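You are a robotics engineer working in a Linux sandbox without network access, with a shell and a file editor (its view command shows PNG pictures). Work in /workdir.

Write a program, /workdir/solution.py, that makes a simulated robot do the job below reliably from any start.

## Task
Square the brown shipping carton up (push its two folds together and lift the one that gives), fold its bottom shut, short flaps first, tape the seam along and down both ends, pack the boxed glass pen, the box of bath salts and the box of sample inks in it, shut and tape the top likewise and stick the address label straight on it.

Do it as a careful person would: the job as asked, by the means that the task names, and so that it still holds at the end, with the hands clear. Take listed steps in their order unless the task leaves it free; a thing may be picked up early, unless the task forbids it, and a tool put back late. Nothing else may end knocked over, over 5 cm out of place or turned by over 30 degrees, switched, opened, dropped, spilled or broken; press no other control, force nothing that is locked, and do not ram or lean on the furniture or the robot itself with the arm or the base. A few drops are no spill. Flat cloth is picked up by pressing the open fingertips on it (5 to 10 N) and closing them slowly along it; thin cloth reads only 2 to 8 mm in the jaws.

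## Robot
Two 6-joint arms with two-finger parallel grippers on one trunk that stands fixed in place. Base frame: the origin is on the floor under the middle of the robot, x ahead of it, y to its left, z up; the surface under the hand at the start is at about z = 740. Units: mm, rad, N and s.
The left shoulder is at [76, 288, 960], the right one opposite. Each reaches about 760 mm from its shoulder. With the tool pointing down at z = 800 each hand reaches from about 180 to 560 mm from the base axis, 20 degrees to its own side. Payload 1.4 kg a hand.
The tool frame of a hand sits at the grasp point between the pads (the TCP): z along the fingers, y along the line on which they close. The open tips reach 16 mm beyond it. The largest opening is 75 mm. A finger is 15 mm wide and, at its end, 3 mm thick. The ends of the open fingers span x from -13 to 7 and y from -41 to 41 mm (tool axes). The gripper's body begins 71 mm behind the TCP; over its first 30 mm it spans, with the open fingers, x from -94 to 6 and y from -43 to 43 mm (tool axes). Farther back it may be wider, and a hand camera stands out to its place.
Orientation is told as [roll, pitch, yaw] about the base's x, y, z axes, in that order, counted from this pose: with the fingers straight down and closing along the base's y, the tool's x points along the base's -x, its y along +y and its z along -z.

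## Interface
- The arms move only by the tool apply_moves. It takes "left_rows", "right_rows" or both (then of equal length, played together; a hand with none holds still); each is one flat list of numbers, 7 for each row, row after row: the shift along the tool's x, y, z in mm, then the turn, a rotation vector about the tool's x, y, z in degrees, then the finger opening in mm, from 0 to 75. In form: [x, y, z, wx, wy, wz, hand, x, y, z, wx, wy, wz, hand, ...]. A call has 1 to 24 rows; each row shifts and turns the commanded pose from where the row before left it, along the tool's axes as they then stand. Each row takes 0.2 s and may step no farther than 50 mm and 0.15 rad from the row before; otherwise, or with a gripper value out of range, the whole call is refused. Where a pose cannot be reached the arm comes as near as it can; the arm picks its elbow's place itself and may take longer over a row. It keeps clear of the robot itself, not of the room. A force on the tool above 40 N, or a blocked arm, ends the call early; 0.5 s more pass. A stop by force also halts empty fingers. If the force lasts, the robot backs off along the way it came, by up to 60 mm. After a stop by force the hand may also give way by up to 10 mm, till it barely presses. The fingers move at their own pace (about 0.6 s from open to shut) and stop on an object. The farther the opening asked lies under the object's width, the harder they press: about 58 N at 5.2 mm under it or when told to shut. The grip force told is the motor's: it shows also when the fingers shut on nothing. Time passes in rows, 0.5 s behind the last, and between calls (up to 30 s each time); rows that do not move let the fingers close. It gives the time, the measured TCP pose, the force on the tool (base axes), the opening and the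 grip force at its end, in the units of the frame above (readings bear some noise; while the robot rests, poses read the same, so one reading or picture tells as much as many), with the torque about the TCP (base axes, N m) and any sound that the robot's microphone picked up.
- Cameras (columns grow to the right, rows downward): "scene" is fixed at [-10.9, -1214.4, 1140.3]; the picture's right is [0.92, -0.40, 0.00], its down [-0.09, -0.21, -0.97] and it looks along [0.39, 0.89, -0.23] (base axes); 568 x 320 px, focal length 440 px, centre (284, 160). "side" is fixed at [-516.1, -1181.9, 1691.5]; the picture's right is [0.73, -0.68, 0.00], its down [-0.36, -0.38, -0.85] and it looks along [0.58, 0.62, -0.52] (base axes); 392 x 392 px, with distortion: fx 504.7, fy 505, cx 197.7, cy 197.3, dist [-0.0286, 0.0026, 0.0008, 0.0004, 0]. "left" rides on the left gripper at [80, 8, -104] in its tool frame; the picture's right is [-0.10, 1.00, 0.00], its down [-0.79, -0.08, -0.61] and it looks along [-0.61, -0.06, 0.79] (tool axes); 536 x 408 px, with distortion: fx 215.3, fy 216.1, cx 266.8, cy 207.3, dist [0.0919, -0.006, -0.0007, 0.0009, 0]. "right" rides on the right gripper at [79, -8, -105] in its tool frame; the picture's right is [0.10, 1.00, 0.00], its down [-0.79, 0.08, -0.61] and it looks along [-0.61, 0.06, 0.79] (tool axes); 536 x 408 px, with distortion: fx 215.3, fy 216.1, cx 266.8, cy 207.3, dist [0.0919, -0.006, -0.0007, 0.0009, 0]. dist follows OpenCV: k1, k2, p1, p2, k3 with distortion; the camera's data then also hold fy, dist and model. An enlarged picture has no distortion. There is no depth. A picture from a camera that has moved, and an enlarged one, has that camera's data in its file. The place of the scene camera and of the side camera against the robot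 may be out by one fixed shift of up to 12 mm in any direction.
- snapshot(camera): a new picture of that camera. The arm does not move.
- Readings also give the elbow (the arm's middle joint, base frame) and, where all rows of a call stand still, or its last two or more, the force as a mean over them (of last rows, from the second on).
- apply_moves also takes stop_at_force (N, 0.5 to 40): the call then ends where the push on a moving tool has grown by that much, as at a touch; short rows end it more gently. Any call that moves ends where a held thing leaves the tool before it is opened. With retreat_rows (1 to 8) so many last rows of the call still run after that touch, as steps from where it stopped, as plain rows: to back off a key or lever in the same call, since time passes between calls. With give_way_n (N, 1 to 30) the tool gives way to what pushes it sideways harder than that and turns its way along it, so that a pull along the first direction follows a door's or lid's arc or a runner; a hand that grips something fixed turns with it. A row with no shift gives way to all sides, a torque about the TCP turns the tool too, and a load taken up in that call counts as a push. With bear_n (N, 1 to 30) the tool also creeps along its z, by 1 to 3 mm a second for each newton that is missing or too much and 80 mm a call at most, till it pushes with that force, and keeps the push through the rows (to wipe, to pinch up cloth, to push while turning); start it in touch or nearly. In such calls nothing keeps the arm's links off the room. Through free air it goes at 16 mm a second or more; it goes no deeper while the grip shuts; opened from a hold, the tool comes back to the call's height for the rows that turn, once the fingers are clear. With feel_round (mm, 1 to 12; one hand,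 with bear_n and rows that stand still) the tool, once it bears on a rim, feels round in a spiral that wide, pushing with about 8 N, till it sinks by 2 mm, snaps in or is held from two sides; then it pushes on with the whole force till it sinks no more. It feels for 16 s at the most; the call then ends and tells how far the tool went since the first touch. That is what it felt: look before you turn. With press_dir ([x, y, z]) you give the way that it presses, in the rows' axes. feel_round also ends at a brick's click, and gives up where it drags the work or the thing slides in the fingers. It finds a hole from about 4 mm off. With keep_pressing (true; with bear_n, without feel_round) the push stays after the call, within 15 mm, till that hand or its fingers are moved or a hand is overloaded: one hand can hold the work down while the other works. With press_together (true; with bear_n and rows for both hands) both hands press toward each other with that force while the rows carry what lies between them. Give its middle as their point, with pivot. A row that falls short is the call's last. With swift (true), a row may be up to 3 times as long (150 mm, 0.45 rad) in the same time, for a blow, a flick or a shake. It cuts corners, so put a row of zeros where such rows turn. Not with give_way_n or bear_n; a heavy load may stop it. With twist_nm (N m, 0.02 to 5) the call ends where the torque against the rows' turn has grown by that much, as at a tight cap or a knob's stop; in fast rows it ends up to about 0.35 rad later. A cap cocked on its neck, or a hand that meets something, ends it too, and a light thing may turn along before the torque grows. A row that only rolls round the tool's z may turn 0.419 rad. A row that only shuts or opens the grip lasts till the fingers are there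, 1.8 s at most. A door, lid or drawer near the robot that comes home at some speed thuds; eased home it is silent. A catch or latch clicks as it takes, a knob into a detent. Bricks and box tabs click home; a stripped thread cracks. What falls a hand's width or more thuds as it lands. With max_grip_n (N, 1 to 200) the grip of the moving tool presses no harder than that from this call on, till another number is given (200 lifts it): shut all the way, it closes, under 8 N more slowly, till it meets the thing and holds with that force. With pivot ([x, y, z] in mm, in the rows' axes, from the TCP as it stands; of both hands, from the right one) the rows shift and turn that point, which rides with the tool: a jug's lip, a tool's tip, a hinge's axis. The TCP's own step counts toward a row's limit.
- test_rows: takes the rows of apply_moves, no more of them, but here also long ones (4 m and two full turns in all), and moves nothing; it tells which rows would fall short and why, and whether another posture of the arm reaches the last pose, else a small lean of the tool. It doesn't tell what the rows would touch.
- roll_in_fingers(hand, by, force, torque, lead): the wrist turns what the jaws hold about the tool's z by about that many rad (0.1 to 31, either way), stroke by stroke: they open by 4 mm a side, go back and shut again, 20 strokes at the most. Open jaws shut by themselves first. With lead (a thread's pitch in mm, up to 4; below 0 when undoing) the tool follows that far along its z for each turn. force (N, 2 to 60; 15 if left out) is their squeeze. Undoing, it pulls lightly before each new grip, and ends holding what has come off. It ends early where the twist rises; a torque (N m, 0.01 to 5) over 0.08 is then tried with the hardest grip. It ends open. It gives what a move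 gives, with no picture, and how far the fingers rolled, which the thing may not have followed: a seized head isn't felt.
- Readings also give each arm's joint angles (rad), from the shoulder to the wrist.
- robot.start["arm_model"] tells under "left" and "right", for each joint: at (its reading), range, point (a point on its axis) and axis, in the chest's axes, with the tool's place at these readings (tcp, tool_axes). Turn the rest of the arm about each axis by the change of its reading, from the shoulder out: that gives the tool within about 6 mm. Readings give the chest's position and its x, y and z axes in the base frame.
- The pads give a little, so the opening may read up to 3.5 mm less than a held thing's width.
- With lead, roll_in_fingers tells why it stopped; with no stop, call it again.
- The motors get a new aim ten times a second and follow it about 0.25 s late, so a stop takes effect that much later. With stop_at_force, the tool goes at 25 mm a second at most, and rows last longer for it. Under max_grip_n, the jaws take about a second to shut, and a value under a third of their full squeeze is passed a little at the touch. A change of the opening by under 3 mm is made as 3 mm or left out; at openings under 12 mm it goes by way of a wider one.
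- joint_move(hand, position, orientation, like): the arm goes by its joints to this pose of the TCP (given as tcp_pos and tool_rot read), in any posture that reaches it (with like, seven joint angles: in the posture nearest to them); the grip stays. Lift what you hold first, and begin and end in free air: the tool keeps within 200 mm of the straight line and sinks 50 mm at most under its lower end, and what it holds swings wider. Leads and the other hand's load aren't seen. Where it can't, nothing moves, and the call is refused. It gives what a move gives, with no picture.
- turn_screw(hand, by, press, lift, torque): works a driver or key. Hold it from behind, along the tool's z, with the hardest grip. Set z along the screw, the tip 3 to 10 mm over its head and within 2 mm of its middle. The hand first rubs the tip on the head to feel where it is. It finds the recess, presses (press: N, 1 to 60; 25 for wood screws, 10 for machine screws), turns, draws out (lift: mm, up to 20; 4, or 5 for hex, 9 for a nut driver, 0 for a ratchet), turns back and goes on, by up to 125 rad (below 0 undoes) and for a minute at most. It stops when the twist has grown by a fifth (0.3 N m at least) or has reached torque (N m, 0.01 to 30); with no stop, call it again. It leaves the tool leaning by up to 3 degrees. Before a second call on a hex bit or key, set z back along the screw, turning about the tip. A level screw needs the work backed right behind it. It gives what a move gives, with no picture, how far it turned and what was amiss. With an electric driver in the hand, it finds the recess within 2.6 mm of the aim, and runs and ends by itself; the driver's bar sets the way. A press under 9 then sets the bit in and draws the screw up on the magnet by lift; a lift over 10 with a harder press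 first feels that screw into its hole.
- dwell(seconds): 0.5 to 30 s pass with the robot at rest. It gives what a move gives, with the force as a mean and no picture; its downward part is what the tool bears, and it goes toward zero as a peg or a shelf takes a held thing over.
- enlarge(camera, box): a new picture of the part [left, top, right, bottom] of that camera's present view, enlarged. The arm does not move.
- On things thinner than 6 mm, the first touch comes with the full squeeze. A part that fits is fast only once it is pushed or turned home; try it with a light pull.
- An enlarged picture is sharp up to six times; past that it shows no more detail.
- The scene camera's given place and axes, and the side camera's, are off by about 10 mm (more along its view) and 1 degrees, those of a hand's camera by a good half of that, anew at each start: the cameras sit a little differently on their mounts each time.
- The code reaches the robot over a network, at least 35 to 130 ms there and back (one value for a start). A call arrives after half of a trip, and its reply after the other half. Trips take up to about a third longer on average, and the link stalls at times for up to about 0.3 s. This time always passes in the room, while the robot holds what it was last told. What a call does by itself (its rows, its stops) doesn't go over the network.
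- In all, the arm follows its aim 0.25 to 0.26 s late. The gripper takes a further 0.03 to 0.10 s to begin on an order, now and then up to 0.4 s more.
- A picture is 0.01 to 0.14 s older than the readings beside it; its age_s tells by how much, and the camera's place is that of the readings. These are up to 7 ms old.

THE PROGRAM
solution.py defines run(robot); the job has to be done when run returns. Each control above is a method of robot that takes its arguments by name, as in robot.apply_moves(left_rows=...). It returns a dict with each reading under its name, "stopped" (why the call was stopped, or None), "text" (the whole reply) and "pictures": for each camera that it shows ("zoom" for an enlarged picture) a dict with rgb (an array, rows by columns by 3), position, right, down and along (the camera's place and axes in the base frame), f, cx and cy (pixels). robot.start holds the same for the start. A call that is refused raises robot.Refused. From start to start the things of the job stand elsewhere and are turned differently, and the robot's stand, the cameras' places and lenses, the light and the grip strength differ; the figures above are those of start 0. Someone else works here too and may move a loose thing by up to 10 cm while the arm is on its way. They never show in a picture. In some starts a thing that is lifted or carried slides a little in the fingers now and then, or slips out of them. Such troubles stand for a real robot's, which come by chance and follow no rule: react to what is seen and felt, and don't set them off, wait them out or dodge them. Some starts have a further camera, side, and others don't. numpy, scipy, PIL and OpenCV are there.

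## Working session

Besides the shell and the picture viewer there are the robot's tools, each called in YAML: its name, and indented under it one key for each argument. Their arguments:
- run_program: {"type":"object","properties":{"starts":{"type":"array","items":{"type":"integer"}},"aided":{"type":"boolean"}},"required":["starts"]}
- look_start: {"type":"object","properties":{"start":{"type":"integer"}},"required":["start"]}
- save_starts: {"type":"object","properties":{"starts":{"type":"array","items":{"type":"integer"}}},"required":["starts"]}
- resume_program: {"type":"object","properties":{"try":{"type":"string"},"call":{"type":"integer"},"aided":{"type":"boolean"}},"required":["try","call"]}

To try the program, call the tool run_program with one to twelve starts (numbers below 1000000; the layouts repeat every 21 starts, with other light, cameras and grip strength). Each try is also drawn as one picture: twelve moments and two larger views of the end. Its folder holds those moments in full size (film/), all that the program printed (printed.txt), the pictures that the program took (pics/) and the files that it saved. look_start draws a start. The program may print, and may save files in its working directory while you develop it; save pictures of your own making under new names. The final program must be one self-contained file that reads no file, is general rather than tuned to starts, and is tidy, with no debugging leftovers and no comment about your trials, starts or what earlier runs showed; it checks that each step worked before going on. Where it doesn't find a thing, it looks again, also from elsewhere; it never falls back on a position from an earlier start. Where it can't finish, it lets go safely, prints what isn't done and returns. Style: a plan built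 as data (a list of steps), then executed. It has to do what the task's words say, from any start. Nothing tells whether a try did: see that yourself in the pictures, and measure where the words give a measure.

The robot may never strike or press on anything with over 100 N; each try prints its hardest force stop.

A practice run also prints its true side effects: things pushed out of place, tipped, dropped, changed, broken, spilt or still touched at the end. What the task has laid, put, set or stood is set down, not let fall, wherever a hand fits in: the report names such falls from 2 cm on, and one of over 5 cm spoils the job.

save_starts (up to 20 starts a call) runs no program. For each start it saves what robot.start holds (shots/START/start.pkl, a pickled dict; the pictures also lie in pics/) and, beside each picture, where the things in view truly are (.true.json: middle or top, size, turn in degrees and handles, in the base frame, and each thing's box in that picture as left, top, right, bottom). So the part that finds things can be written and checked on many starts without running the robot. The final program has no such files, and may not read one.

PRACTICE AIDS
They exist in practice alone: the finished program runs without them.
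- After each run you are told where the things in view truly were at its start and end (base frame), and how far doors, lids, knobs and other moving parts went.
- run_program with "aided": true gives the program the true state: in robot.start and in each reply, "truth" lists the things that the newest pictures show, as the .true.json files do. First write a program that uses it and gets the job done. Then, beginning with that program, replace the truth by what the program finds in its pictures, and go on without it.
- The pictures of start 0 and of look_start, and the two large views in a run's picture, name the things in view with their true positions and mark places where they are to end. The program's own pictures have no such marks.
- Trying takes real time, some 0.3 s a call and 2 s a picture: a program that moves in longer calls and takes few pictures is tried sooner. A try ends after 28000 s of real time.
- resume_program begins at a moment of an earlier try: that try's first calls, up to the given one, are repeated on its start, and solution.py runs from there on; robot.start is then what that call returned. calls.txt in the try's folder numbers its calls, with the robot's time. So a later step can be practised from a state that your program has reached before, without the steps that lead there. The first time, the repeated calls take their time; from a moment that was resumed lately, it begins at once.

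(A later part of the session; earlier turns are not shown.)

run_program:
  starts: [65,80,82,101,103]
  aided: true

```text
start 65: the program ran to its end; ended at 1703 s after 1014 calls; force stops 0; side effects: none; picture: runs/097_start65/film.png
truly, at the start (base frame, mm): brown shipping carton middle [435.0, -143.0, 742.0], turned -103.0 degrees; boxed glass pen middle [244.0, 52.0, 756.0], turned -89.0 degrees; brown shipping carton inside top [387.0, -132.0, 818.0], turned -103.0 degrees; box of bath salts middle [368.0, 183.0, 760.0], turned 29.0 degrees; box of sample inks middle [393.0, 74.0, 762.0], turned -153.0 degrees; address label middle [499.0, 68.0, 815.0], turned -99.0 degrees; brown shipping carton back bottom flap middle [311.0, -269.0, 751.0], turned to 0.0 degrees (shut 90.0, open 0.0); brown shipping carton front bottom flap middle [344.0, -123.0, 742.0], turned to 0.0 degrees (shut 90.0, open 0.0); brown shipping carton back wall middle [403.0, -289.0, 751.0], turned to 178.0 degrees (shut 90.0, open 0.0); brown shipping carton left bottom flap middle [356.0, -85.0, 748.0], turned to 0.0 degrees (shut 90.0, open 0.0); brown shipping carton left wall middle [444.0, -104.0, 748.0], turned to 2.0 degrees (shut 90.0, open 0.0); brown shipping carton right bottom flap middle [306.0, -309.0, 744.0], turned to -0.0 degrees (shut 90.0, open 0.0); brown shipping carton right wall middle [394.0, -329.0, 744.0], turned to 2.0 degrees (shut 90.0, open 0.0); brown shipping carton back top flap middle [494.0, -310.0, 751.0], turned to 0.0 degrees (shut 90.0, open 0.0); brown shipping carton front top flap middle [527.0, -163.0, 742.0], turned to 0.0 degrees (shut 90.0, open 0.0); label feeder middle [524.0, 64.0, 777.0], turned -99.0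 degrees
truly, at the end (base frame, mm): brown shipping carton middle [491.0, -130.0, 797.0], turned -59.0 degrees; boxed glass pen middle [464.0, -145.0, 764.0], turned -58.0 degrees; brown shipping carton inside top [425.0, -169.0, 748.0], turned -59.0 degrees; box of bath salts middle [412.0, -181.0, 767.0], turned 120.0 degrees; box of sample inks middle [411.0, -182.0, 810.0], turned -149.0 degrees; address label middle [397.0, -182.0, 855.0], turned -148.0 degrees; brown shipping carton back top flap middle [392.0, -190.0, 853.0], turned to 90.3 degrees (shut 90.0, open 0.0); brown shipping carton back wall middle [359.0, -209.0, 797.0], turned to 90.4 degrees (shut 90.0, open 0.0); brown shipping carton right top flap middle [465.0, -238.0, 849.0], turned to 90.0 degrees (shut 90.0, open 0.0); brown shipping carton right wall middle [485.0, -270.0, 797.0], turned to 89.6 degrees (shut 90.0, open 0.0); brown shipping carton front top flap middle [458.0, -150.0, 853.0], turned to 90.2 degrees (shut 90.0, open 0.0); brown shipping carton left top flap middle [385.0, -102.0, 848.0], turned to 91.9 degrees (shut 90.0, open 0.0); brown shipping carton back bottom flap middle [392.0, -190.0, 742.0], turned to 90.0 degrees (shut 90.0, open 0.0); red tape gun middle [410.0, -600.0, 769.0], turned -1.0 degrees; brown shipping carton right bottom flap middle [465.0, -238.0, 745.0], turned to 89.7 degrees (shut 90.0, open 0.0); brown shipping carton left wall middle [365.0, -69.0, 797.0], turned to 89.6 degrees (shut 90.0, open 0.0)
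truly, parts that move: brown shipping carton back bottom flap turns from 90 (shut) to 0 (open) degrees: 0 at the start, 0 to 90.3 on the way, 90 at the end; brown shipping carton front bottom flap turns from 90 (shut) to 0 (open) degrees: 0 at the start, 0 to 90.3 on the way, 90 at the end; brown shipping carton back wall turns from 90 (shut) to 0 (open) degrees: 178 at the start, 45 to 178 on the way, 90.4 at the end; brown shipping carton left bottom flap turns from 90 (shut) to 0 (open) degrees: 0 at the start, 0 to 141.9 on the way, 89.7 at the end; brown shipping carton left wall turns from 90 (shut) to 0 (open) degrees: 2 at the start, 2 to 135 on the way, 89.6 at the end; brown shipping carton right bottom flap turns from 90 (shut) to 0 (open) degrees: -0 at the start, -0 to 150.4 on the way, 89.7 at the end; brown shipping carton right wall turns from 90 (shut) to 0 (open) degrees: 2 at the start, 2 to 135 on the way, 89.6 at the end; brown shipping carton back top flap turns from 90 (shut) to 0 (open) degrees: 0 at the start, -0.4 to 90.4 on the way, 90.3 at the end
Done.

start 80: the program ran to its end; ended at 1817 s after 1038 calls; force stops 0; side effects: none; picture: runs/097_start80/film.png
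truly, at the start (base frame, mm): brown shipping carton middle [412.0, -225.0, 742.0], turned -85.0 degrees; boxed glass pen middle [305.0, 75.0, 756.0], turned -91.0 degrees; brown shipping carton inside top [362.0, -229.0, 818.0], turned -85.0 degrees; box of bath salts middle [408.0, 25.0, 760.0], turned -70.0 degrees; box of sample inks middle [555.0, 118.0, 762.0], turned -104.0 degrees; address label middle [586.0, -68.0, 815.0], turned -67.0 degrees; brown shipping carton front bottom flap middle [318.0, -233.0, 742.0], turned to 0.0 degrees (shut 90.0, open 0.0); brown shipping carton left bottom flap middle [319.0, -193.0, 748.0], turned to 0.0 degrees (shut 90.0, open 0.0); brown shipping carton back bottom flap middle [331.0, -383.0, 751.0], turned to 0.0 degrees (shut 90.0, open 0.0); brown shipping carton left wall middle [408.0, -185.0, 748.0], turned to 2.0 degrees (shut 90.0, open 0.0); brown shipping carton back wall middle [425.0, -374.0, 751.0], turned to 178.0 degrees (shut 90.0, open 0.0); brown shipping carton front top flap middle [505.0, -217.0, 742.0], turned to 0.0 degrees (shut 90.0, open 0.0); brown shipping carton left top flap middle [498.0, -177.0, 748.0], turned to 0.0 degrees (shut 90.0, open 0.0); brown shipping carton back top flap middle [518.0, -366.0, 751.0], turned to 0.0 degrees (shut 90.0, open 0.0); label feeder middle [610.0, -58.0, 777.0], turned -67.0 degrees; red tape gun middle [496.0, -623.0, 769.0], turned 29.0 degrees
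truly, at the end (base frame, mm): brown shipping carton middle [396.0, -170.0, 797.0], turned -43.0 degrees; boxed glass pen middle [376.0, -192.0, 764.0], turned -41.0 degrees; brown shipping carton inside top [344.0, -226.0, 748.0], turned -43.0 degrees; box of bath salts middle [337.0, -241.0, 767.0], turned -44.0 degrees; box of sample inks middle [331.0, -241.0, 810.0], turned -132.0 degrees; address label middle [322.0, -242.0, 855.0], turned -133.0 degrees; brown shipping carton back top flap middle [318.0, -255.0, 853.0], turned to 90.3 degrees (shut 90.0, open 0.0); brown shipping carton right top flap middle [401.0, -280.0, 849.0], turned to 90.3 degrees (shut 90.0, open 0.0); brown shipping carton back wall middle [292.0, -283.0, 797.0], turned to 90.3 degrees (shut 90.0, open 0.0); brown shipping carton front top flap middle [370.0, -198.0, 853.0], turned to 90.2 degrees (shut 90.0, open 0.0); brown shipping carton left top flap middle [286.0, -173.0, 849.0], turned to 90.0 degrees (shut 90.0, open 0.0); brown shipping carton right wall middle [429.0, -306.0, 797.0], turned to 89.7 degrees (shut 90.0, open 0.0); brown shipping carton back bottom flap middle [318.0, -255.0, 742.0], turned to 90.0 degrees (shut 90.0, open 0.0); brown shipping carton left wall middle [258.0, -147.0, 797.0], turned to 89.7 degrees (shut 90.0, open 0.0); brown shipping carton left bottom flap middle [286.0, -173.0, 745.0], turned to 89.7 degrees (shut 90.0, open 0.0); brown shipping carton front bottom flap middle [370.0, -198.0, 742.0], turned to 90.0 degrees (shut 90.0, open 0.0)
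truly, parts that move: brown shipping carton front bottom flap turns from 90 (shut) to 0 (open) degrees: 0 at the start, 0 to 90.4 on the way, 90 at the end; brown shipping carton left bottom flap turns from 90 (shut) to 0 (open) degrees: 0 at the start, 0 to 147.3 on the way, 89.7 at the end; brown shipping carton back bottom flap turns from 90 (shut) to 0 (open) degrees: 0 at the start, 0 to 90.4 on the way, 90 at the end; brown shipping carton left wall turns from 90 (shut) to 0 (open) degrees: 2 at the start, 2 to 135 on the way, 89.7 at the end; brown shipping carton back wall turns from 90 (shut) to 0 (open) degrees: 178 at the start, 45 to 178 on the way, 90.3 at the end; brown shipping carton front top flap turns from 90 (shut) to 0 (open) degrees: 0 at the start, 0 to 90.3 on the way, 90.2 at the end; brown shipping carton left top flap turns from 90 (shut) to 0 (open) degrees: 0 at the start, 0 to 148.6 on the way, 90 at the end; brown shipping carton back top flap turns from 90 (shut) to 0 (open) degrees: 0 at the start, 0 to 90.3 on the way, 90.3 at the end
pack the pen: a hand has lost what it held
Done.

start 82: the program ran to its end; ended at 1775 s after 1014 calls; force stops 0; side effects: none; picture: runs/097_start82/film.png
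truly, at the start (base frame, mm): brown shipping carton middle [402.0, -219.0, 742.0], turned -105.0 degrees; boxed glass pen middle [249.0, 150.0, 756.0], turned -78.0 degrees; brown shipping carton inside top [354.0, -206.0, 818.0], turned -105.0 degrees; box of bath salts middle [404.0, 171.0, 760.0], turned 9.0 degrees; box of sample inks middle [353.0, -24.0, 762.0], turned -8.0 degrees; address label middle [500.0, 20.0, 815.0], turned -90.0 degrees; brown shipping carton left bottom flap middle [326.0, -157.0, 748.0], turned to 0.0 degrees (shut 90.0, open 0.0); brown shipping carton front bottom flap middle [311.0, -194.0, 742.0], turned to 0.0 degrees (shut 90.0, open 0.0); brown shipping carton left wall middle [412.0, -180.0, 748.0], turned to 2.0 degrees (shut 90.0, open 0.0); brown shipping carton back bottom flap middle [271.0, -339.0, 751.0], turned to 0.0 degrees (shut 90.0, open 0.0); brown shipping carton back wall middle [362.0, -364.0, 751.0], turned to 178.0 degrees (shut 90.0, open 0.0); brown shipping carton right bottom flap middle [264.0, -378.0, 744.0], turned to -0.0 degrees (shut 90.0, open 0.0); brown shipping carton left top flap middle [499.0, -204.0, 748.0], turned to 0.0 degrees (shut 90.0, open 0.0); brown shipping carton front top flap middle [492.0, -244.0, 742.0], turned to 0.0 degrees (shut 90.0, open 0.0); label feeder middle [526.0, 20.0, 777.0], turned -90.0 degrees; brown shipping carton right wall middle [351.0, -403.0, 744.0], turned to 2.0 degrees (shut 90.0, open 0.0)
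truly, at the end (base frame, mm): brown shipping carton middle [483.0, -130.0, 797.0], turned -51.0 degrees; boxed glass pen middle [461.0, -153.0, 764.0], turned 128.0 degrees; brown shipping carton inside top [424.0, -179.0, 748.0], turned -51.0 degrees; box of bath salts middle [413.0, -193.0, 767.0], turned 130.0 degrees; box of sample inks middle [408.0, -194.0, 810.0], turned -141.0 degrees; address label middle [401.0, -193.0, 855.0], turned -141.0 degrees; brown shipping carton back top flap middle [396.0, -206.0, 853.0], turned to 90.3 degrees (shut 90.0, open 0.0); brown shipping carton back wall middle [366.0, -230.0, 797.0], turned to 91.4 degrees (shut 90.0, open 0.0); brown shipping carton right top flap middle [474.0, -242.0, 849.0], turned to 90.0 degrees (shut 90.0, open 0.0); brown shipping carton left top flap middle [375.0, -119.0, 849.0], turned to 90.0 degrees (shut 90.0, open 0.0); brown shipping carton right wall middle [498.0, -271.0, 797.0], turned to 88.6 degrees (shut 90.0, open 0.0); brown shipping carton front top flap middle [453.0, -154.0, 853.0], turned to 90.2 degrees (shut 90.0, open 0.0); brown shipping carton back bottom flap middle [396.0, -206.0, 742.0], turned to 90.0 degrees (shut 90.0, open 0.0); brown shipping carton right bottom flap middle [474.0, -242.0, 745.0], turned to 89.7 degrees (shut 90.0, open 0.0); red tape gun middle [385.0, -641.0, 769.0], turned 10.0 degrees; brown shipping carton left wall middle [351.0, -90.0, 797.0], turned to 88.6 degrees (shut 90.0, open 0.0)
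truly, parts that move: brown shipping carton left bottom flap turns from 90 (shut) to 0 (open) degrees: 0 at the start, 0 to 149.5 on the way, 89.7 at the end; brown shipping carton front bottom flap turns from 90 (shut) to 0 (open) degrees: 0 at the start, 0 to 90.3 on the way, 90 at the end; brown shipping carton left wall turns from 90 (shut) to 0 (open) degrees: 2 at the start, 2 to 135 on the way, 88.6 at the end; brown shipping carton back bottom flap turns from 90 (shut) to 0 (open) degrees: 0 at the start, 0 to 90.3 on the way, 90 at the end; brown shipping carton back wall turns from 90 (shut) to 0 (open) degrees: 178 at the start, 45 to 178 on the way, 91.4 at the end; brown shipping carton right bottom flap turns from 90 (shut) to 0 (open) degrees: -0 at the start, -0 to 137.9 on the way, 89.7 at the end; brown shipping carton left top flap turns from 90 (shut) to 0 (open) degrees: 0 at the start, 0 to 142.4 on the way, 90 at the end; brown shipping carton front top flap turns from 90 (shut) to 0 (open) degrees: 0 at the start, 0 to 90.3 on the way, 90.2 at the end
tape the bottom: the hand has missed the tape gun
Done.

start 101: the program ran to its end; ended at 1773 s after 1046 calls; force stops 0; side effects: none; picture: runs/097_start101/film.png
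truly, at the start (base frame, mm): brown shipping carton middle [412.0, -225.0, 742.0], turned -85.0 degrees; boxed glass pen middle [305.0, 75.0, 756.0], turned -91.0 degrees; brown shipping carton inside top [362.0, -229.0, 818.0], turned -85.0 degrees; box of bath salts middle [408.0, 25.0, 760.0], turned -70.0 degrees; box of sample inks middle [555.0, 118.0, 762.0], turned -104.0 degrees; address label middle [586.0, -68.0, 815.0], turned -67.0 degrees; brown shipping carton left bottom flap middle [319.0, -193.0, 748.0], turned to 0.0 degrees (shut 90.0, open 0.0); brown shipping carton front bottom flap middle [318.0, -233.0, 742.0], turned to 0.0 degrees (shut 90.0, open 0.0); brown shipping carton left wall middle [408.0, -185.0, 748.0], turned to 2.0 degrees (shut 90.0, open 0.0); brown shipping carton back bottom flap middle [331.0, -383.0, 751.0], turned to 0.0 degrees (shut 90.0, open 0.0); brown shipping carton back wall middle [425.0, -374.0, 751.0], turned to 178.0 degrees (shut 90.0, open 0.0); brown shipping carton right bottom flap middle [339.0, -422.0, 744.0], turned to -0.0 degrees (shut 90.0, open 0.0); brown shipping carton left top flap middle [498.0, -177.0, 748.0], turned to 0.0 degrees (shut 90.0, open 0.0); brown shipping carton front top flap middle [505.0, -217.0, 742.0], turned to 0.0 degrees (shut 90.0, open 0.0); brown shipping carton right wall middle [428.0, -415.0, 744.0], turned to 2.0 degrees (shut 90.0, open 0.0); brown shipping carton back top flap middle [518.0, -366.0, 751.0], turned to 0.0 degrees (shut 90.0, open 0.0)
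truly, at the end (base frame, mm): brown shipping carton middle [423.0, -197.0, 797.0], turned -51.0 degrees; boxed glass pen middle [402.0, -215.0, 764.0], turned -52.0 degrees; brown shipping carton inside top [364.0, -245.0, 748.0], turned -51.0 degrees; box of bath salts middle [355.0, -261.0, 767.0], turned 130.0 degrees; box of sample inks middle [349.0, -261.0, 810.0], turned -141.0 degrees; address label middle [346.0, -261.0, 855.0], turned -141.0 degrees; brown shipping carton back top flap middle [338.0, -274.0, 853.0], turned to 90.3 degrees (shut 90.0, open 0.0); brown shipping carton right top flap middle [414.0, -310.0, 849.0], turned to 90.3 degrees (shut 90.0, open 0.0); brown shipping carton back wall middle [308.0, -299.0, 797.0], turned to 92.6 degrees (shut 90.0, open 0.0); brown shipping carton front top flap middle [394.0, -221.0, 853.0], turned to 90.2 degrees (shut 90.0, open 0.0); brown shipping carton left top flap middle [317.0, -186.0, 849.0], turned to 90.0 degrees (shut 90.0, open 0.0); brown shipping carton right wall middle [440.0, -338.0, 797.0], turned to 87.4 degrees (shut 90.0, open 0.0); brown shipping carton back bottom flap middle [338.0, -274.0, 742.0], turned to 90.0 degrees (shut 90.0, open 0.0); brown shipping carton left wall middle [292.0, -157.0, 797.0], turned to 87.4 degrees (shut 90.0, open 0.0); brown shipping carton left bottom flap middle [317.0, -186.0, 745.0], turned to 89.7 degrees (shut 90.0, open 0.0); brown shipping carton front bottom flap middle [394.0, -221.0, 742.0], turned to 90.0 degrees (shut 90.0, open 0.0)
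truly, parts that move: brown shipping carton left bottom flap turns from 90 (shut) to 0 (open) degrees: 0 at the start, 0 to 145.2 on the way, 89.7 at the end; brown shipping carton front bottom flap turns from 90 (shut) to 0 (open) degrees: 0 at the start, 0 to 90.3 on the way, 90 at the end; brown shipping carton left wall turns from 90 (shut) to 0 (open) degrees: 2 at the start, 2 to 135 on the way, 87.4 at the end; brown shipping carton back bottom flap turns from 90 (shut) to 0 (open) degrees: 0 at the start, 0 to 90.3 on the way, 90 at the end; brown shipping carton back wall turns from 90 (shut) to 0 (open) degrees: 178 at the start, 45 to 178 on the way, 92.6 at the end; brown shipping carton right bottom flap turns from 90 (shut) to 0 (open) degrees: -0 at the start, -0 to 149.1 on the way, 89.7 at the end; brown shipping carton left top flap turns from 90 (shut) to 0 (open) degrees: 0 at the start, 0 to 144.8 on the way, 90 at the end; brown shipping carton front top flap turns from 90 (shut) to 0 (open) degrees: 0 at the start, -0.2 to 90.4 on the way, 90.2 at the end
lay the tape gun ready: the hand has missed the tape gun
Done.

start 103: the program ran to its end; ended at 2000 s after 1247 calls; force stops 0; side effects: none; picture: runs/097_start103/film.png
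truly, at the start (base frame, mm): brown shipping carton middle [402.0, -219.0, 742.0], turned -105.0 degrees; boxed glass pen middle [249.0, 150.0, 756.0], turned -78.0 degrees; brown shipping carton inside top [354.0, -206.0, 818.0], turned -105.0 degrees; box of bath salts middle [404.0, 171.0, 760.0], turned 9.0 degrees; box of sample inks middle [353.0, -24.0, 762.0], turned -8.0 degrees; address label middle [500.0, 20.0, 815.0], turned -90.0 degrees; brown shipping carton front bottom flap middle [311.0, -194.0, 742.0], turned to 0.0 degrees (shut 90.0, open 0.0); brown shipping carton left bottom flap middle [326.0, -157.0, 748.0], turned to 0.0 degrees (shut 90.0, open 0.0); brown shipping carton back bottom flap middle [271.0, -339.0, 751.0], turned to 0.0 degrees (shut 90.0, open 0.0); brown shipping carton left wall middle [412.0, -180.0, 748.0], turned to 2.0 degrees (shut 90.0, open 0.0); brown shipping carton back wall middle [362.0, -364.0, 751.0], turned to 178.0 degrees (shut 90.0, open 0.0); brown shipping carton right bottom flap middle [264.0, -378.0, 744.0], turned to -0.0 degrees (shut 90.0, open 0.0); brown shipping carton right wall middle [351.0, -403.0, 744.0], turned to 2.0 degrees (shut 90.0, open 0.0); brown shipping carton front top flap middle [492.0, -244.0, 742.0], turned to 0.0 degrees (shut 90.0, open 0.0); label feeder middle [526.0, 20.0, 777.0], turned -90.0 degrees; brown shipping carton left top flap middle [499.0, -204.0, 748.0], turned to 0.0 degrees (shut 90.0, open 0.0)
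truly, at the end (base frame, mm): brown shipping carton middle [492.0, -148.0, 797.0], turned -57.0 degrees; boxed glass pen middle [467.0, -165.0, 764.0], turned -57.0 degrees; brown shipping carton inside top [428.0, -190.0, 748.0], turned -57.0 degrees; box of bath salts middle [415.0, -199.0, 767.0], turned 123.0 degrees; box of sample inks middle [412.0, -202.0, 810.0], turned 33.0 degrees; address label middle [500.0, 20.0, 815.0], turned -90.0 degrees; red tape gun middle [293.0, -718.0, 769.0], turned -144.0 degrees; brown shipping carton left top flap middle [384.0, -123.0, 848.0], turned to 91.4 degrees (shut 90.0, open 0.0); brown shipping carton left wall middle [364.0, -91.0, 797.0], turned to 91.0 degrees (shut 90.0, open 0.0); brown shipping carton front top flap middle [460.0, -169.0, 853.0], turned to 90.3 degrees (shut 90.0, open 0.0); brown shipping carton back top flap middle [394.0, -209.0, 853.0], turned to 90.3 degrees (shut 90.0, open 0.0); brown shipping carton left bottom flap middle [384.0, -123.0, 745.0], turned to 89.7 degrees (shut 90.0, open 0.0); brown shipping carton back wall middle [362.0, -229.0, 797.0], turned to 89.0 degrees (shut 90.0, open 0.0); label feeder middle [526.0, 20.0, 777.0], turned -90.0 degrees; brown shipping carton right top flap middle [471.0, -254.0, 849.0], turned to 90.5 degrees (shut 90.0, open 0.0); brown shipping carton front bottom flap middle [460.0, -169.0, 742.0], turned to 90.0 degrees (shut 90.0, open 0.0)
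truly, parts that move: brown shipping carton front bottom flap turns from 90 (shut) to 0 (open) degrees: 0 at the start, 0 to 90.3 on the way, 90 at the end; brown shipping carton left bottom flap turns from 90 (shut) to 0 (open) degrees: 0 at the start, 0 to 147 on the way, 89.7 at the end; brown shipping carton back bottom flap turns from 90 (shut) to 0 (open) degrees: 0 at the start, 0 to 90 on the way, 90 at the end; brown shipping carton left wall turns from 90 (shut) to 0 (open) degrees: 2 at the start, 2 to 135 on the way, 91 at the end; brown shipping carton back wall turns from 90 (shut) to 0 (open) degrees: 178 at the start, 45 to 178 on the way, 89 at the end; brown shipping carton right bottom flap turns from 90 (shut) to 0 (open) degrees: -0 at the start, -0 to 147 on the way, 89.7 at the end; brown shipping carton right wall turns from 90 (shut) to 0 (open) degrees: 2 at the start, 2 to 135 on the way, 91 at the end; brown shipping carton front top flap turns from 90 (shut) to 0 (open) degrees: 0 at the start, -0.2 to 90.4 on the way, 90.3 at the end
tape the top: the hand has missed the tape gun
tape the top: a move has been stopped short
tape the top: a move has been stopped short
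tape the top: a move has been stopped short
stopped after step 18
```

```bash
cd /workdir; grep -H "PRINT\|BAD\|AID\|IMPATIENT\|FAILED\|leant\|taped\|reach" runs/097*/log.txt | sed 's/runs.097_start//;s/.log.txt//' | cut -c1-330
```

```text
101:133 244s PRINT lay the tape gun ready: the hand has missed the tape gun @ lay_gun_ready>move>take
101:454 796s   taped True
101:922 1556s   taped True
101:1046 1773s PRINT Done.
103:276 537s   true [426.3, -184.6, 1.9] up-1.00 c89.3 [0,89,0,89] [0,0,1,0] BAD
103:495 843s   taped True
103:924 1525s PRINT tape the top: the hand has missed the tape gun @ tape>take
103:935 1536s   relook 1 tape gun [ 300.1 -727.1] -143 err [-6.   7.2  2.1] 0.8 tilt 0 BAD
103:976 1596s   >>  ['right hand out of reach, approached as far as the arm can: row 2 (row 2: the arm would meet the other arm; short by 3.0 mm and 0.0 rad)']
103:976 1596s PRINT tape the top: a move has been stopped short @ tape>tape><genexpr>>roll>straight
103:1009 1644s   taped False
103:1019 1661s   relook 1 tape gun [ 301.7 -723.8] -142 err [-7.3  6.6  1.2] 0.8 tilt 0 BAD
103:1060 1723s   >>  ['right hand out of reach, approached as far as the arm can: row 2 (row 2: the arm would meet the other arm; short by 8.0 mm and 0.017 rad)']
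103:1060 1723s PRINT tape the top: a move has been stopped short @ tape>tape><genexpr>>roll>straight
103:1090 1760s   taped False
103:1141 1837s   >>  ['right hand out of reach, approached as far as the arm can: row 1 (row 1: the arm would meet the other arm; short by 3.0 mm and 0.0 rad)']
103:1141 1837s PRINT tape the top: a move has been stopped short @ tape>tape><genexpr>>roll>straight
103:1174 1884s   taped False
103:1247 2000s IMPATIENT
103:1247 2000s PRINT tape the top:  @ taped>flap_angles>see_carton><lambda>>_>find_carton>measure>watch>travel>play><lambda>>_
103:1247 2000s PRINT stopped after step 18 @ run>work>work>print>work>taped>flap_angles>see_carton><lambda>>_>find_carton>measure>watch>travel>play><lambda>>_
65:444 797s   taped True
65:908 1530s   taped True
65:1014 1703s PRINT Done.
80:446 820s   taped True
80:519 979s PRINT pack the pen: a hand has lost what it held @ pack>move_goods>move>take>straight>play
80:890 1556s   taped True
80:1038 1817s PRINT Done.
82:332 624s PRINT tape the bottom: the hand has missed the tape gun @ tape>take
82:418 754s   taped True
82:910 1603s   taped True
82:1014 1775s PRINT Done.
```

```bash
cd /workdir && awk '$1>=955 && $1<=980' runs/097_start103/log.txt | cut -c1-260; awk '$1>=1050 && $1<=1062' runs/097_start103/log.txt | cut -c1-260; grep sites runs/097*/log.txt | sed 's/runs.097_start//;s/.log.txt//' | tr -d ' '; cat src/arm.py
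```

```text
955 1563s   . roller [138.5, -52.0, 90.0, 0.0, 0.0] [146.7, 6.2, -44.3] l[-4.9  6.3 -5.3] r[ 3.3 -1.8  9.1] | [421.7, -181.5, 32.9] up1.00 c91.1 [90,90,90,90] [90,91,90,91]
960 1567s   . roller [130.5, -52.0, 90.0, 0.0, 0.0] [135.2, 4.2, -46.8] l[-3.7  5.4 -4.4] r[2.5 0.1 6.1] | [421.7, -181.5, 32.9] up1.00 c91.1 [90,90,90,90] [90,91,90,91]
961 1569s   >>  ['heard: rip']
961 1569s   . roller [130.5, -44.0, 90.0, -5.0, 0.0] [127.1, 2.1, -40.7] l[-3.7  5.4 -4.4] r[0.5 2.3 3. ] | [421.7, -181.5, 32.9] up1.00 c91.1 [90,90,90,90] [90,91,90,91]
962 1571s   >>  ['heard: rip']
962 1571s   . roller [130.5, -14.0, 90.0, -5.0, 0.0] [126.9, 3.1, -9.1] l[-3.7  5.4 -4.4] r[-0.1  2.8  4.9] | [421.7, -181.5, 32.9] up1.00 c91.1 [90,90,90,90] [90,91,90,91]
963 1572s   >>  ['heard: rip']
963 1572s   . roller [130.5, -4.0, 90.0, -5.0, 0.0] [120.6, 4.9, 6.5] l[-3.7  5.4 -4.4] r[-1.3  6.3 10.1] | [421.7, -181.5, 32.9] up1.00 c91.1 [90,90,90,90] [90,91,90,91]
964 1573s   . roller [130.5, 0.0, 90.0, -5.0, 0.0] [88.1, 1.8, 12.2] l[-3.7  5.4 -4.4] r[-11.6  23.7   8.1] | [421.7, -181.5, 32.9] up1.00 c91.1 [90,90,90,90] [90,91,90,91]
965 1576s   >>  ['heard: rip, rip']
965 1576s   . roller [50.0, 12.0, 70.0, -0.9, -6.0] [45.1, 0.9, 11.5] l[-3.7  5.4 -4.4] r[-1.3  2.6 -0.1] | [421.7, -181.5, 32.9] up1.00 c91.1 [90,90,90,90] [90,91,90,91]
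969 1586s   >>  ['heard: rip, rip, rip, rip']
969 1586s   . roller [-100.0, 12.0, 36.0, -0.9, -6.0] [-110.7, 4.0, 10.4] l[-1.3  2.4 -3.1] r[-3.1  5.3  3.1] | [421.7, -181.4, 32.9] up1.00 c91.0 [90,90,90,90] [90,91,90,91]
974 1593s   . arrived l[-1.7  1.1 -1.6] r[-2.9  5.7  3.8] | [421.7, -181.4, 32.9] up1.00 c91.0 [90,90,90,90] [90,91,90,91]
975 1595s   . braced l[-6.1  3.8 -5.9] r[-3.6  6.3  3.8] | [421.7, -181.4, 32.9] up1.00 c91.0 [90,90,90,90] [90,91,90,91]
976 1596s   >>  ['right hand out of reach, approached as far as the arm can: row 2 (row 2: the arm would meet the other arm; short by 3.0 mm and 0.0 rad)']
976 1596s PRINT tape the top: a move has been stopped short @ tape>tape><genexpr>>roll>straight
1053 1712s   >>  ['heard: rip, rip, rip, rip']
1053 1712s   . roller [-100.0, 12.0, 36.0, -0.9, -6.0] [-109.1, 3.6, 10.4] l[-4.1  1.3 -4.3] r[-2.8  3.9  3.1] | [421.9, -181.5, 32.8] up1.00 c91.0 [90,90,90,90] [90,91,90,91]
1058 1720s   . arrived l[0.2 0.1 2.1] r[-3.1  4.2  3. ] | [421.9, -181.5, 32.8] up1.00 c91.0 [90,90,90,90] [90,91,90,91]
1059 1722s   . braced l[-7.5  5.2 -5.8] r[-3.   4.7  3. ] | [421.9, -181.5, 32.8] up1.00 c91.0 [90,90,90,90] [90,91,90,91]
1060 1723s   >>  ['right hand out of reach, approached as far as the arm can: row 2 (row 2: the arm would meet the other arm; short by 8.0 mm and 0.017 rad)']
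1060 1723s PRINT tape the top: a move has been stopped short @ tape>tape><genexpr>>roll>straight
101:51105ssites{1:[435,-180,3],-1:[430,-170,3],0:[350.0,-200.0,-5.0]}{1:40,-1:40}{1:[360.0,-195.0,3.0],-1:[370.0,-170.0,3.0]}[435-1803]
103:51105ssites{1:[420,-180,3],-1:[430,-185,3],0:[335.0,-230.0,3.0]}{1:40,-1:40}{1:[330.0,-285.0,-5.0],-1:[340.0,-260.0,-5.0]}[420-1803]
65:78168ssites{1:[435,-165,3],-1:[430,-170,3],0:[335.0,-230.0,3.0]}{1:33,-1:40}{1:[345.0,-225.0,3.0],-1:[430.0,-170.0,3.0]}[435-1653]
80:52116ssites{1:[435,-165,3],-1:[430,-170,3],0:[350.0,-170.0,3.0]}{1:40,-1:40}{1:[375.0,-195.0,11.0],-1:[400.0,-170.0,11.0]}[435-1653]
82:51107ssites{1:[420,-180,3],-1:[430,-185,3],0:[320.0,-215.0,3.0]}{1:40,-1:40}{1:[330.0,-285.0,-5.0],-1:[325.0,-215.0,-5.0]}[420-1803]
# ----------------------------------------------------------------------------------------------------------------------
# The arms
# ----------------------------------------------------------------------------------------------------------------------

HANDS = ("left", "right")
JOINTS = [0, 1, 3, 4, 5, 6]
STIFFNESS = np.array([80.0, 80, 80, 10, 10, 10])                  # N m per rad
FRICTION = np.radians([0.28, 0.12, 0.5, 0.35, 0.45, 0.44])        # how far a moving joint trails its aim
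BINDING = np.radians([0, 0.072, 0, 0.14, 0.2, 0])                 # and how much farther for each N m that it bears
PLAY = np.radians([0.11, 0.045, 0.05, 0.04, 0.03, 0.07])          # how far a link trails its motor
SAG = np.radians([0, 0.045, 0, 0.3, 0.3, 0.3])                    # how far a link bends beyond its motor for each N m
LINK_MASSES = np.array([1.4, 1.0, 0.45, 0.4, 0.9])
DRIFT = np.array([[4.3, 0, -0.75], [0, -2.0, 0], [0, 0.45, 0]])   # mm by which the tool shifts per degree of the wrist's offsets
ERROR_SPREAD = np.r_[0.5, 0.5, 0.5, 3, 3, 3, 3, 3, 4, 0.3, 0.3, 0.7, 0.7, 0.7, 0.3, 0.3, 0.3]   # joints, base, camera mount
FINGER = np.array([[-37.7, 0, -30], [-25.4, 0, -10], [-12.3, 0, 8], [-4, 0, 16], [6.2, 0.9, 16], [6.6, 2.7, 8],
                   [6, 6.7, -12], [6.6, 11, -24], [6.6, 16.1, -36], [5.9, 22, -48]])
FINGER_BASES = (np.array([[6.1, 22.6, -56], [6, 24.2, -70], [-25, 24.4, -70]]),
                np.array([[7.9, 22.8, -56], [6.4, 24, -62], [-25, 24, -62]]))
FINGER_BALLS = np.array([[3, 1.5, 12, 4], [-3, 1.5, 12, 4], [1, 2.5, 3, 5], [-10, 2.5, 3, 5], [0, 4, -10, 6],
                         [-18, 4, -10, 6], [-2, 7, -26, 8], [-26, 6, -26, 8], [-6, 11, -42, 12], [-36, 10, -44, 12],
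                         [-6, 12, -60, 12], [-32, 12, -60, 12], [-58, 12, -60, 12], [-82, 12, -62, 12]])
PALM_BALLS = np.array([[x, y, -86, 18] for x in (-78, -44, -10) for y in (-27, 0, 27)]
                      + [[-44, 0, -120, 36], [5, 0, -123, 9], [28, 0, -119, 9], [52, 0, -115, 9], [84, 0, -110, 22]])
TIP = np.array([1.0, 0, 16])
TIP_CORNERS = np.vstack([FINGER[2:6], FINGER[4:6] * [1, -1, 1]]) - TIP


def read_pose(reply, name):
    return pose(reply[name + "_tcp_pos"], Rotation.from_euler("xyz", reply[name + "_tool_rot"]).as_matrix() @ DOWN)


class Arm:
    """One arm. Its angles are those of its links; the motors read them with the errors found by calibration."""

    def __init__(self, name, start):
        self.name, self.side = name, 1 if name == "left" else -1
        model, chest = start["arm_model"][name], pose(start["chest position"], np.array(start["chest axes"]).T)
        tool = np.array(model["tool_axes"])
        low, high = np.array(model["range"])[JOINTS].T
        self.motors = Chain(np.array(model["at"])[JOINTS], apply(chest, np.array(model["point"])[JOINTS]),
                            np.array([chest[:3, :3] @ unit(model["axis"][j]) for j in JOINTS]),
                            chest @ pose(model["tcp"], axes(tool[2], tool[0])), low, high)
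        self.mount = pose([79.2, 7.7 * self.side, -104.5], axes([-0.61, -0.06 * self.side, 0.79], [-0.1 * self.side, 1, 0]))
        self.lens, self.grey = Picture(start["pictures"][name]), np.array([128.0, 126, 116])
        self.grip, self.mounted = 75.0, False
        self.adrift = False                                       # whether the robot's commanded pose may differ from the one sent
        self.unload()
        self.way = np.zeros(6)
        self.errors = np.zeros(len(ERROR_SPREAD))
        self.read(start)
        self.calibrate(self.errors)
        self.resume()

    def read(self, reply):
        self.reading = read_pose(reply, self.name)
        self.angles = np.array(reply[self.name + "_joint angles"])[JOINTS]
        self.force = np.array(reply[self.name + "_contact_force"])
        self.width = reply[self.name + "_grip_width"]

    def unload(self):
        """The hand holds nothing. A load has balls that fill it and a middle, in the tool's frame, a weight and a thickness."""
        self.held, self.middle, self.weight, self.thickness = np.zeros((0, 4)), np.zeros(3), 0.0, 0.0

    def has_lost_load(self):
        return self.weight > 0 and self.width < self.thickness - 11

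    @contextmanager
    def supposing(self, **state):
        """For planning, lets the arm be in another state for a while."""
        before = {name: getattr(self, name) for name in state}
        vars(self).update(state)
        try:
            yield
        finally:
            vars(self).update(before)

    def resume(self):
        """Takes the place where the arm stands as its aim."""
        self.sent, self.goal, self.way = self.reading, self.q, np.zeros(6)
        self.relax()

    def relax(self):
        """Drops the pushes and the corrections that its aim holds."""
        self.lead, self.push, self.thrust = np.zeros(6), np.zeros(6), np.zeros(3)

    def base(self, errors):
        foot = pose(self.motors.points[0])
        return foot @ twist(np.r_[errors[6:11], 0]) @ inv(foot)

    def calibrate(self, errors):
        if hasattr(self, "goal"):
            self.goal = self.links(self.goal - self.offset(self.goal, self.errors), errors)
        self.errors, m, base = errors, self.motors, self.base(errors)
        offset, margin = np.radians(errors[:6]), np.array([0.1, 0.1, 0.08, 0.05, 0.05, 0.06])
        self.chain = Chain(m.q0, apply(base, m.points), m.spins @ base[:3, :3].T, base @ m.tool,
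                           np.maximum(m.low + np.maximum(offset, 0) + margin, [-9, -9, 0.5, -9, -9, -9]), m.high + np.minimum(offset, 0) - margin)
        self.camera = self.mount @ twist(errors[11:])
        p = self.chain.points
        crook = p[2] + 60 * unit(unit(p[2] - p[1]) + np.cross(unit(p[3] - p[2]), self.chain.spins[2]))
        links = [(1, p[1] + s * (p[2] - p[1]), 42) for s in (0, 0.25, 0.5, 0.75, 1)]
        links += [(2, crook + s * (p[3] - crook), radius) for s, radius in zip(np.linspace(0, 1, 6), (70, 70, 56, 38, 38, 38))]
        wrist = p[5] + self.chain.spins[5] * np.dot(p[4] - p[5], self.chain.spins[5])
        links += [(3, p[3], 42), (3, (p[3] + p[4]) / 2, 38), (3, wrist + 58 * unit(p[4] - wrist), 40), (4, wrist, 42)]
        self.link_of = np.array([j for j, _, _ in links])
        self.link_balls = np.array([[*centre, radius] for _, centre, radius in links])

    def drift(self, errors):
        return errors[3:6] @ DRIFT * [1, self.side, 1]

    def offset(self, q, errors):
        """How far links at these angles stand from what their motors read."""
        jacobian = self.motors.jacobians(q)[1][0] * np.c_[[1, 1, 1, 1300, 1300, 1300]]
        return np.radians(errors[:6]) + np.linalg.solve(jacobian @ jacobian.T + 2500 * np.eye(6), np.r_[self.drift(errors), 0, 0, 0]) @ jacobian

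    def links(self, bent, errors):
        q = bent + self.offset(bent, errors)
        for _ in range(2):
            q = 0.25 * q + 0.75 * (bent + self.offset(q, errors))
        return q

    def torques(self, q):
        """What each joint bears of the weight of the arm and its load, in N m."""
        m = self.motors
        links = m.motions(q)[0]
        p = (links[:, :3, :3] @ m.points[..., None])[..., 0] + links[:, :3, 3]
        spins = (links[:, :3, :3] @ m.spins[..., None])[..., 0]
        middles = np.vstack([(p[1:4] + p[2:5]) / 2, p[5], apply(links[5] @ m.tool, [[-30, 0, -90], self.middle])])
        masses = np.triu(np.ones((6, 6)), -1) * np.r_[LINK_MASSES, self.weight / 9.81]
        moment = masses @ middles - masses.sum(axis=1, keepdims=True) * p
        return 9.81e-3 * (moment[:, 0] * spins[:, 1] - moment[:, 1] * spins[:, 0])

    @property
    def bent(self):
        """The links' angles, but for the calibrated offsets."""
        return self.angles + SAG * self.torques(self.angles) - PLAY * self.way

    @property
    def q(self):
        return self.links(self.bent, self.errors)

    @property
    def tool(self):
        return self.chain.forward(self.q)

    @property
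    def target(self):
        return self.chain.forward(self.goal)

    def aim(self, q):
        """The pose to command so that the links come to these angles."""
        motor = q - self.offset(q, self.errors)
        torques = self.torques(motor)
        motor = motor - SAG * torques + (FRICTION + BINDING * np.abs(torques) + PLAY) * self.way + self.lead + self.push
        motor = motor + self.bend_for(q, self.weight * Z, self.middle)
        return self.motors.forward(np.clip(motor, self.motors.low + 0.01, self.motors.high - 0.01))

    def bend_for(self, q, force, at=TIP):
        """How far the joints' aims must lie ahead for a point of the tool to push with this force."""
        tools, jacobians = self.chain.jacobians(q)
        forces = np.broadcast_to(force, (len(tools), 3))
        wrenches = np.hstack([forces, np.cross(tools[:, :3, :3] @ at, forces)])
        return (wrenches[:, None] @ jacobians).reshape(np.shape(q)) * 1e-3 / STIFFNESS

    def lag(self, at=TIP):
        """How far a point of the tool is from where it is wanted."""
        return apply(self.target, at) - apply(self.tool, at)

    def stiffness(self, way):
        """The force in N that it takes to shift the fingertips by a mm in a direction, against the give of the joints."""
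        return 1e-3 / (self.bend_for(self.goal, way) ** 2 @ STIFFNESS)

    def hand_balls(self, grip=None):
        """The balls that fill the hand, those of the fingertips last."""
        finger = FINGER_BALLS[::-1] + [0, (self.grip if grip is None else grip) / 2, 0, 0]
        return np.vstack([PALM_BALLS, np.stack([finger, finger * [1, -1, 1, 1]], axis=1).reshape(-1, 4)])

    def balls(self, qs, grip=None):
        """Centres and radii of the balls that fill the arm, the hand and what it holds, for rows of angles."""
        links = self.chain.motions(qs)
        hand = moved(self.chain.tool, np.vstack([self.held, self.hand_balls(grip)]))
        frames = links[:, self.link_of]
        arm = (frames[..., :3, :3] @ self.link_balls[:, :3, None])[..., 0] + frames[..., :3, 3]
        tool = hand[:, :3] @ links[:, 5, :3, :3].transpose(0, 2, 1) + links[:, 5, None, :3, 3]
        return np.concatenate([arm, tool], axis=1), np.r_[self.link_balls[:, 3], hand[:, 3]]

    def commanded_balls(self, qs, grip=None):
        """The balls as the robot's own guard against collisions takes them: by the motors' aims, wider, without the load."""
        if self.weight:
            qs = qs + self.bend_for(qs, self.weight * Z, self.middle)
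        centres, radii = self.balls(qs - np.radians(self.errors[:6]), grip)
        links = len(self.link_balls)
        own = np.r_[:links, links + len(self.held):len(radii)]
        return centres[:, own] - self.errors[6:9] - self.drift(self.errors), np.where(own < links, np.minimum(radii[own], 42) + 11, radii[own] + 2)

    def hand_box(self, q, margin):
        """An upright box around the wrist and the open hand at these angles."""
        (centres,), radii = self.balls(q, 75)
        centres, reach = centres[11:], radii[11:, None] + margin
        return Box(pose(), (centres - reach).min(axis=0), (centres + reach).max(axis=0))

    def finger_outline(self, opening):
        """The outline of both fingers as the hand's camera sees it, in the tool's frame, dark on its right."""
        outlines = []
        for base, side in zip(FINGER_BASES, (self.side, -self.side)):
            points = (np.vstack([FINGER, base]) + [0, opening / 2, 0]) * [1, side, 1]
            outlines.append(points if side > 0 else points[::-1])
        return outlines

    def find_mount(self, picture):
        """Finds where the camera sits on the hand from the outline of the open fingers."""
        outline = apply(inv(self.mount), np.vstack([chain_of(o) for o in self.finger_outline(self.width)]))
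        darkness, picture.hidden[:] = -picture.rgb.mean(axis=2) / 70, False
        index, part = along(outline, 6)
        way = outline[index, 1] - outline[index, 0]
        points = outline[index, 0] + part[:, None] * way
        normal = (picture.project(points + 0.01 * way) - picture.project(points))[:, ::-1] * [-1, 1]
        normal *= 3 / np.linalg.norm(normal, axis=1, keepdims=True)
        shifts = np.mgrid[-14:14.1:1, -14:14.1:1, -21:21.1:1.5].reshape(3, -1).T
        pixels = picture.project((points - shifts[:, None]).reshape(-1, 3)).reshape(len(shifts), -1, 2)
        soft = cv2.GaussianBlur(darkness, (0, 0), 1)
        contrast = np.clip(sample(soft, pixels + normal) - sample(soft, pixels - normal), -0.5, 0.5).mean(axis=1)
        x = np.r_[shifts[contrast.argmax()], 0, 0, 0]
        for search, scale in ((4, 0.8), (3, 0.5), (2, 0.3)):
            edges = Edges(picture, darkness, apply(inv(twist(x)), outline), search, 0.05, spacing=3)
            x, _ = solve(lambda x: edges.residuals(apply(inv(twist(x)), outline)), x, [6, 6, 8, 0.35, 0.35, 0.35], scale=scale)
        if edges.support(apply(inv(twist(x)), outline)).sum() > 0.65 * edges.expected.sum():
            self.mount, self.mounted = self.mount @ twist(x), True
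            self.calibrate(self.errors)
        return self.mounted

    def own_mask(self, picture):
        """The pixels of the hand's camera that show the hand itself."""
        mask = np.zeros((picture.height, picture.width), np.uint8)
        corners = np.array([[x, y, z] for x in (8, -94) for y in (-46, 46) for z in (-60, -104)])
        for points in self.finger_outline(self.width) + [corners]:
            pixels = picture.project(apply(inv(self.camera), points))
            cv2.fillConvexPoly(mask, cv2.convexHull(pixels.round().astype(np.int32)), 1)
        return cv2.dilate(mask, np.ones((9, 9), np.uint8)) > 0

    def aimed(self, eyes, at, rolls, above):
        """The tool's poses that put its camera at these eyes, with a point so many degrees above the picture's middle."""
        sights = unit(at - eyes)
        rights = unit(np.cross(unit((at - self.chain.points[0]) * [1, 1, 0]) + 0.6 * Z, sights))
        turns = np.stack([rights, np.cross(sights, rights), sights], axis=-1) @ spun(Z, np.radians(rolls)) @ spun(X, -np.radians(above))
        return poses_of(eyes, turns) @ inv(self.camera)

    def follow(self, poses):
        """Joint angles along a row of poses, or None where the arm cannot follow it."""
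        qs, slack = self.chain.inverse(poses)
        return qs if slack.min() > -0.03 and np.abs(np.diff(np.vstack([self.goal, qs]), axis=0)).max() < 0.7 else None
```

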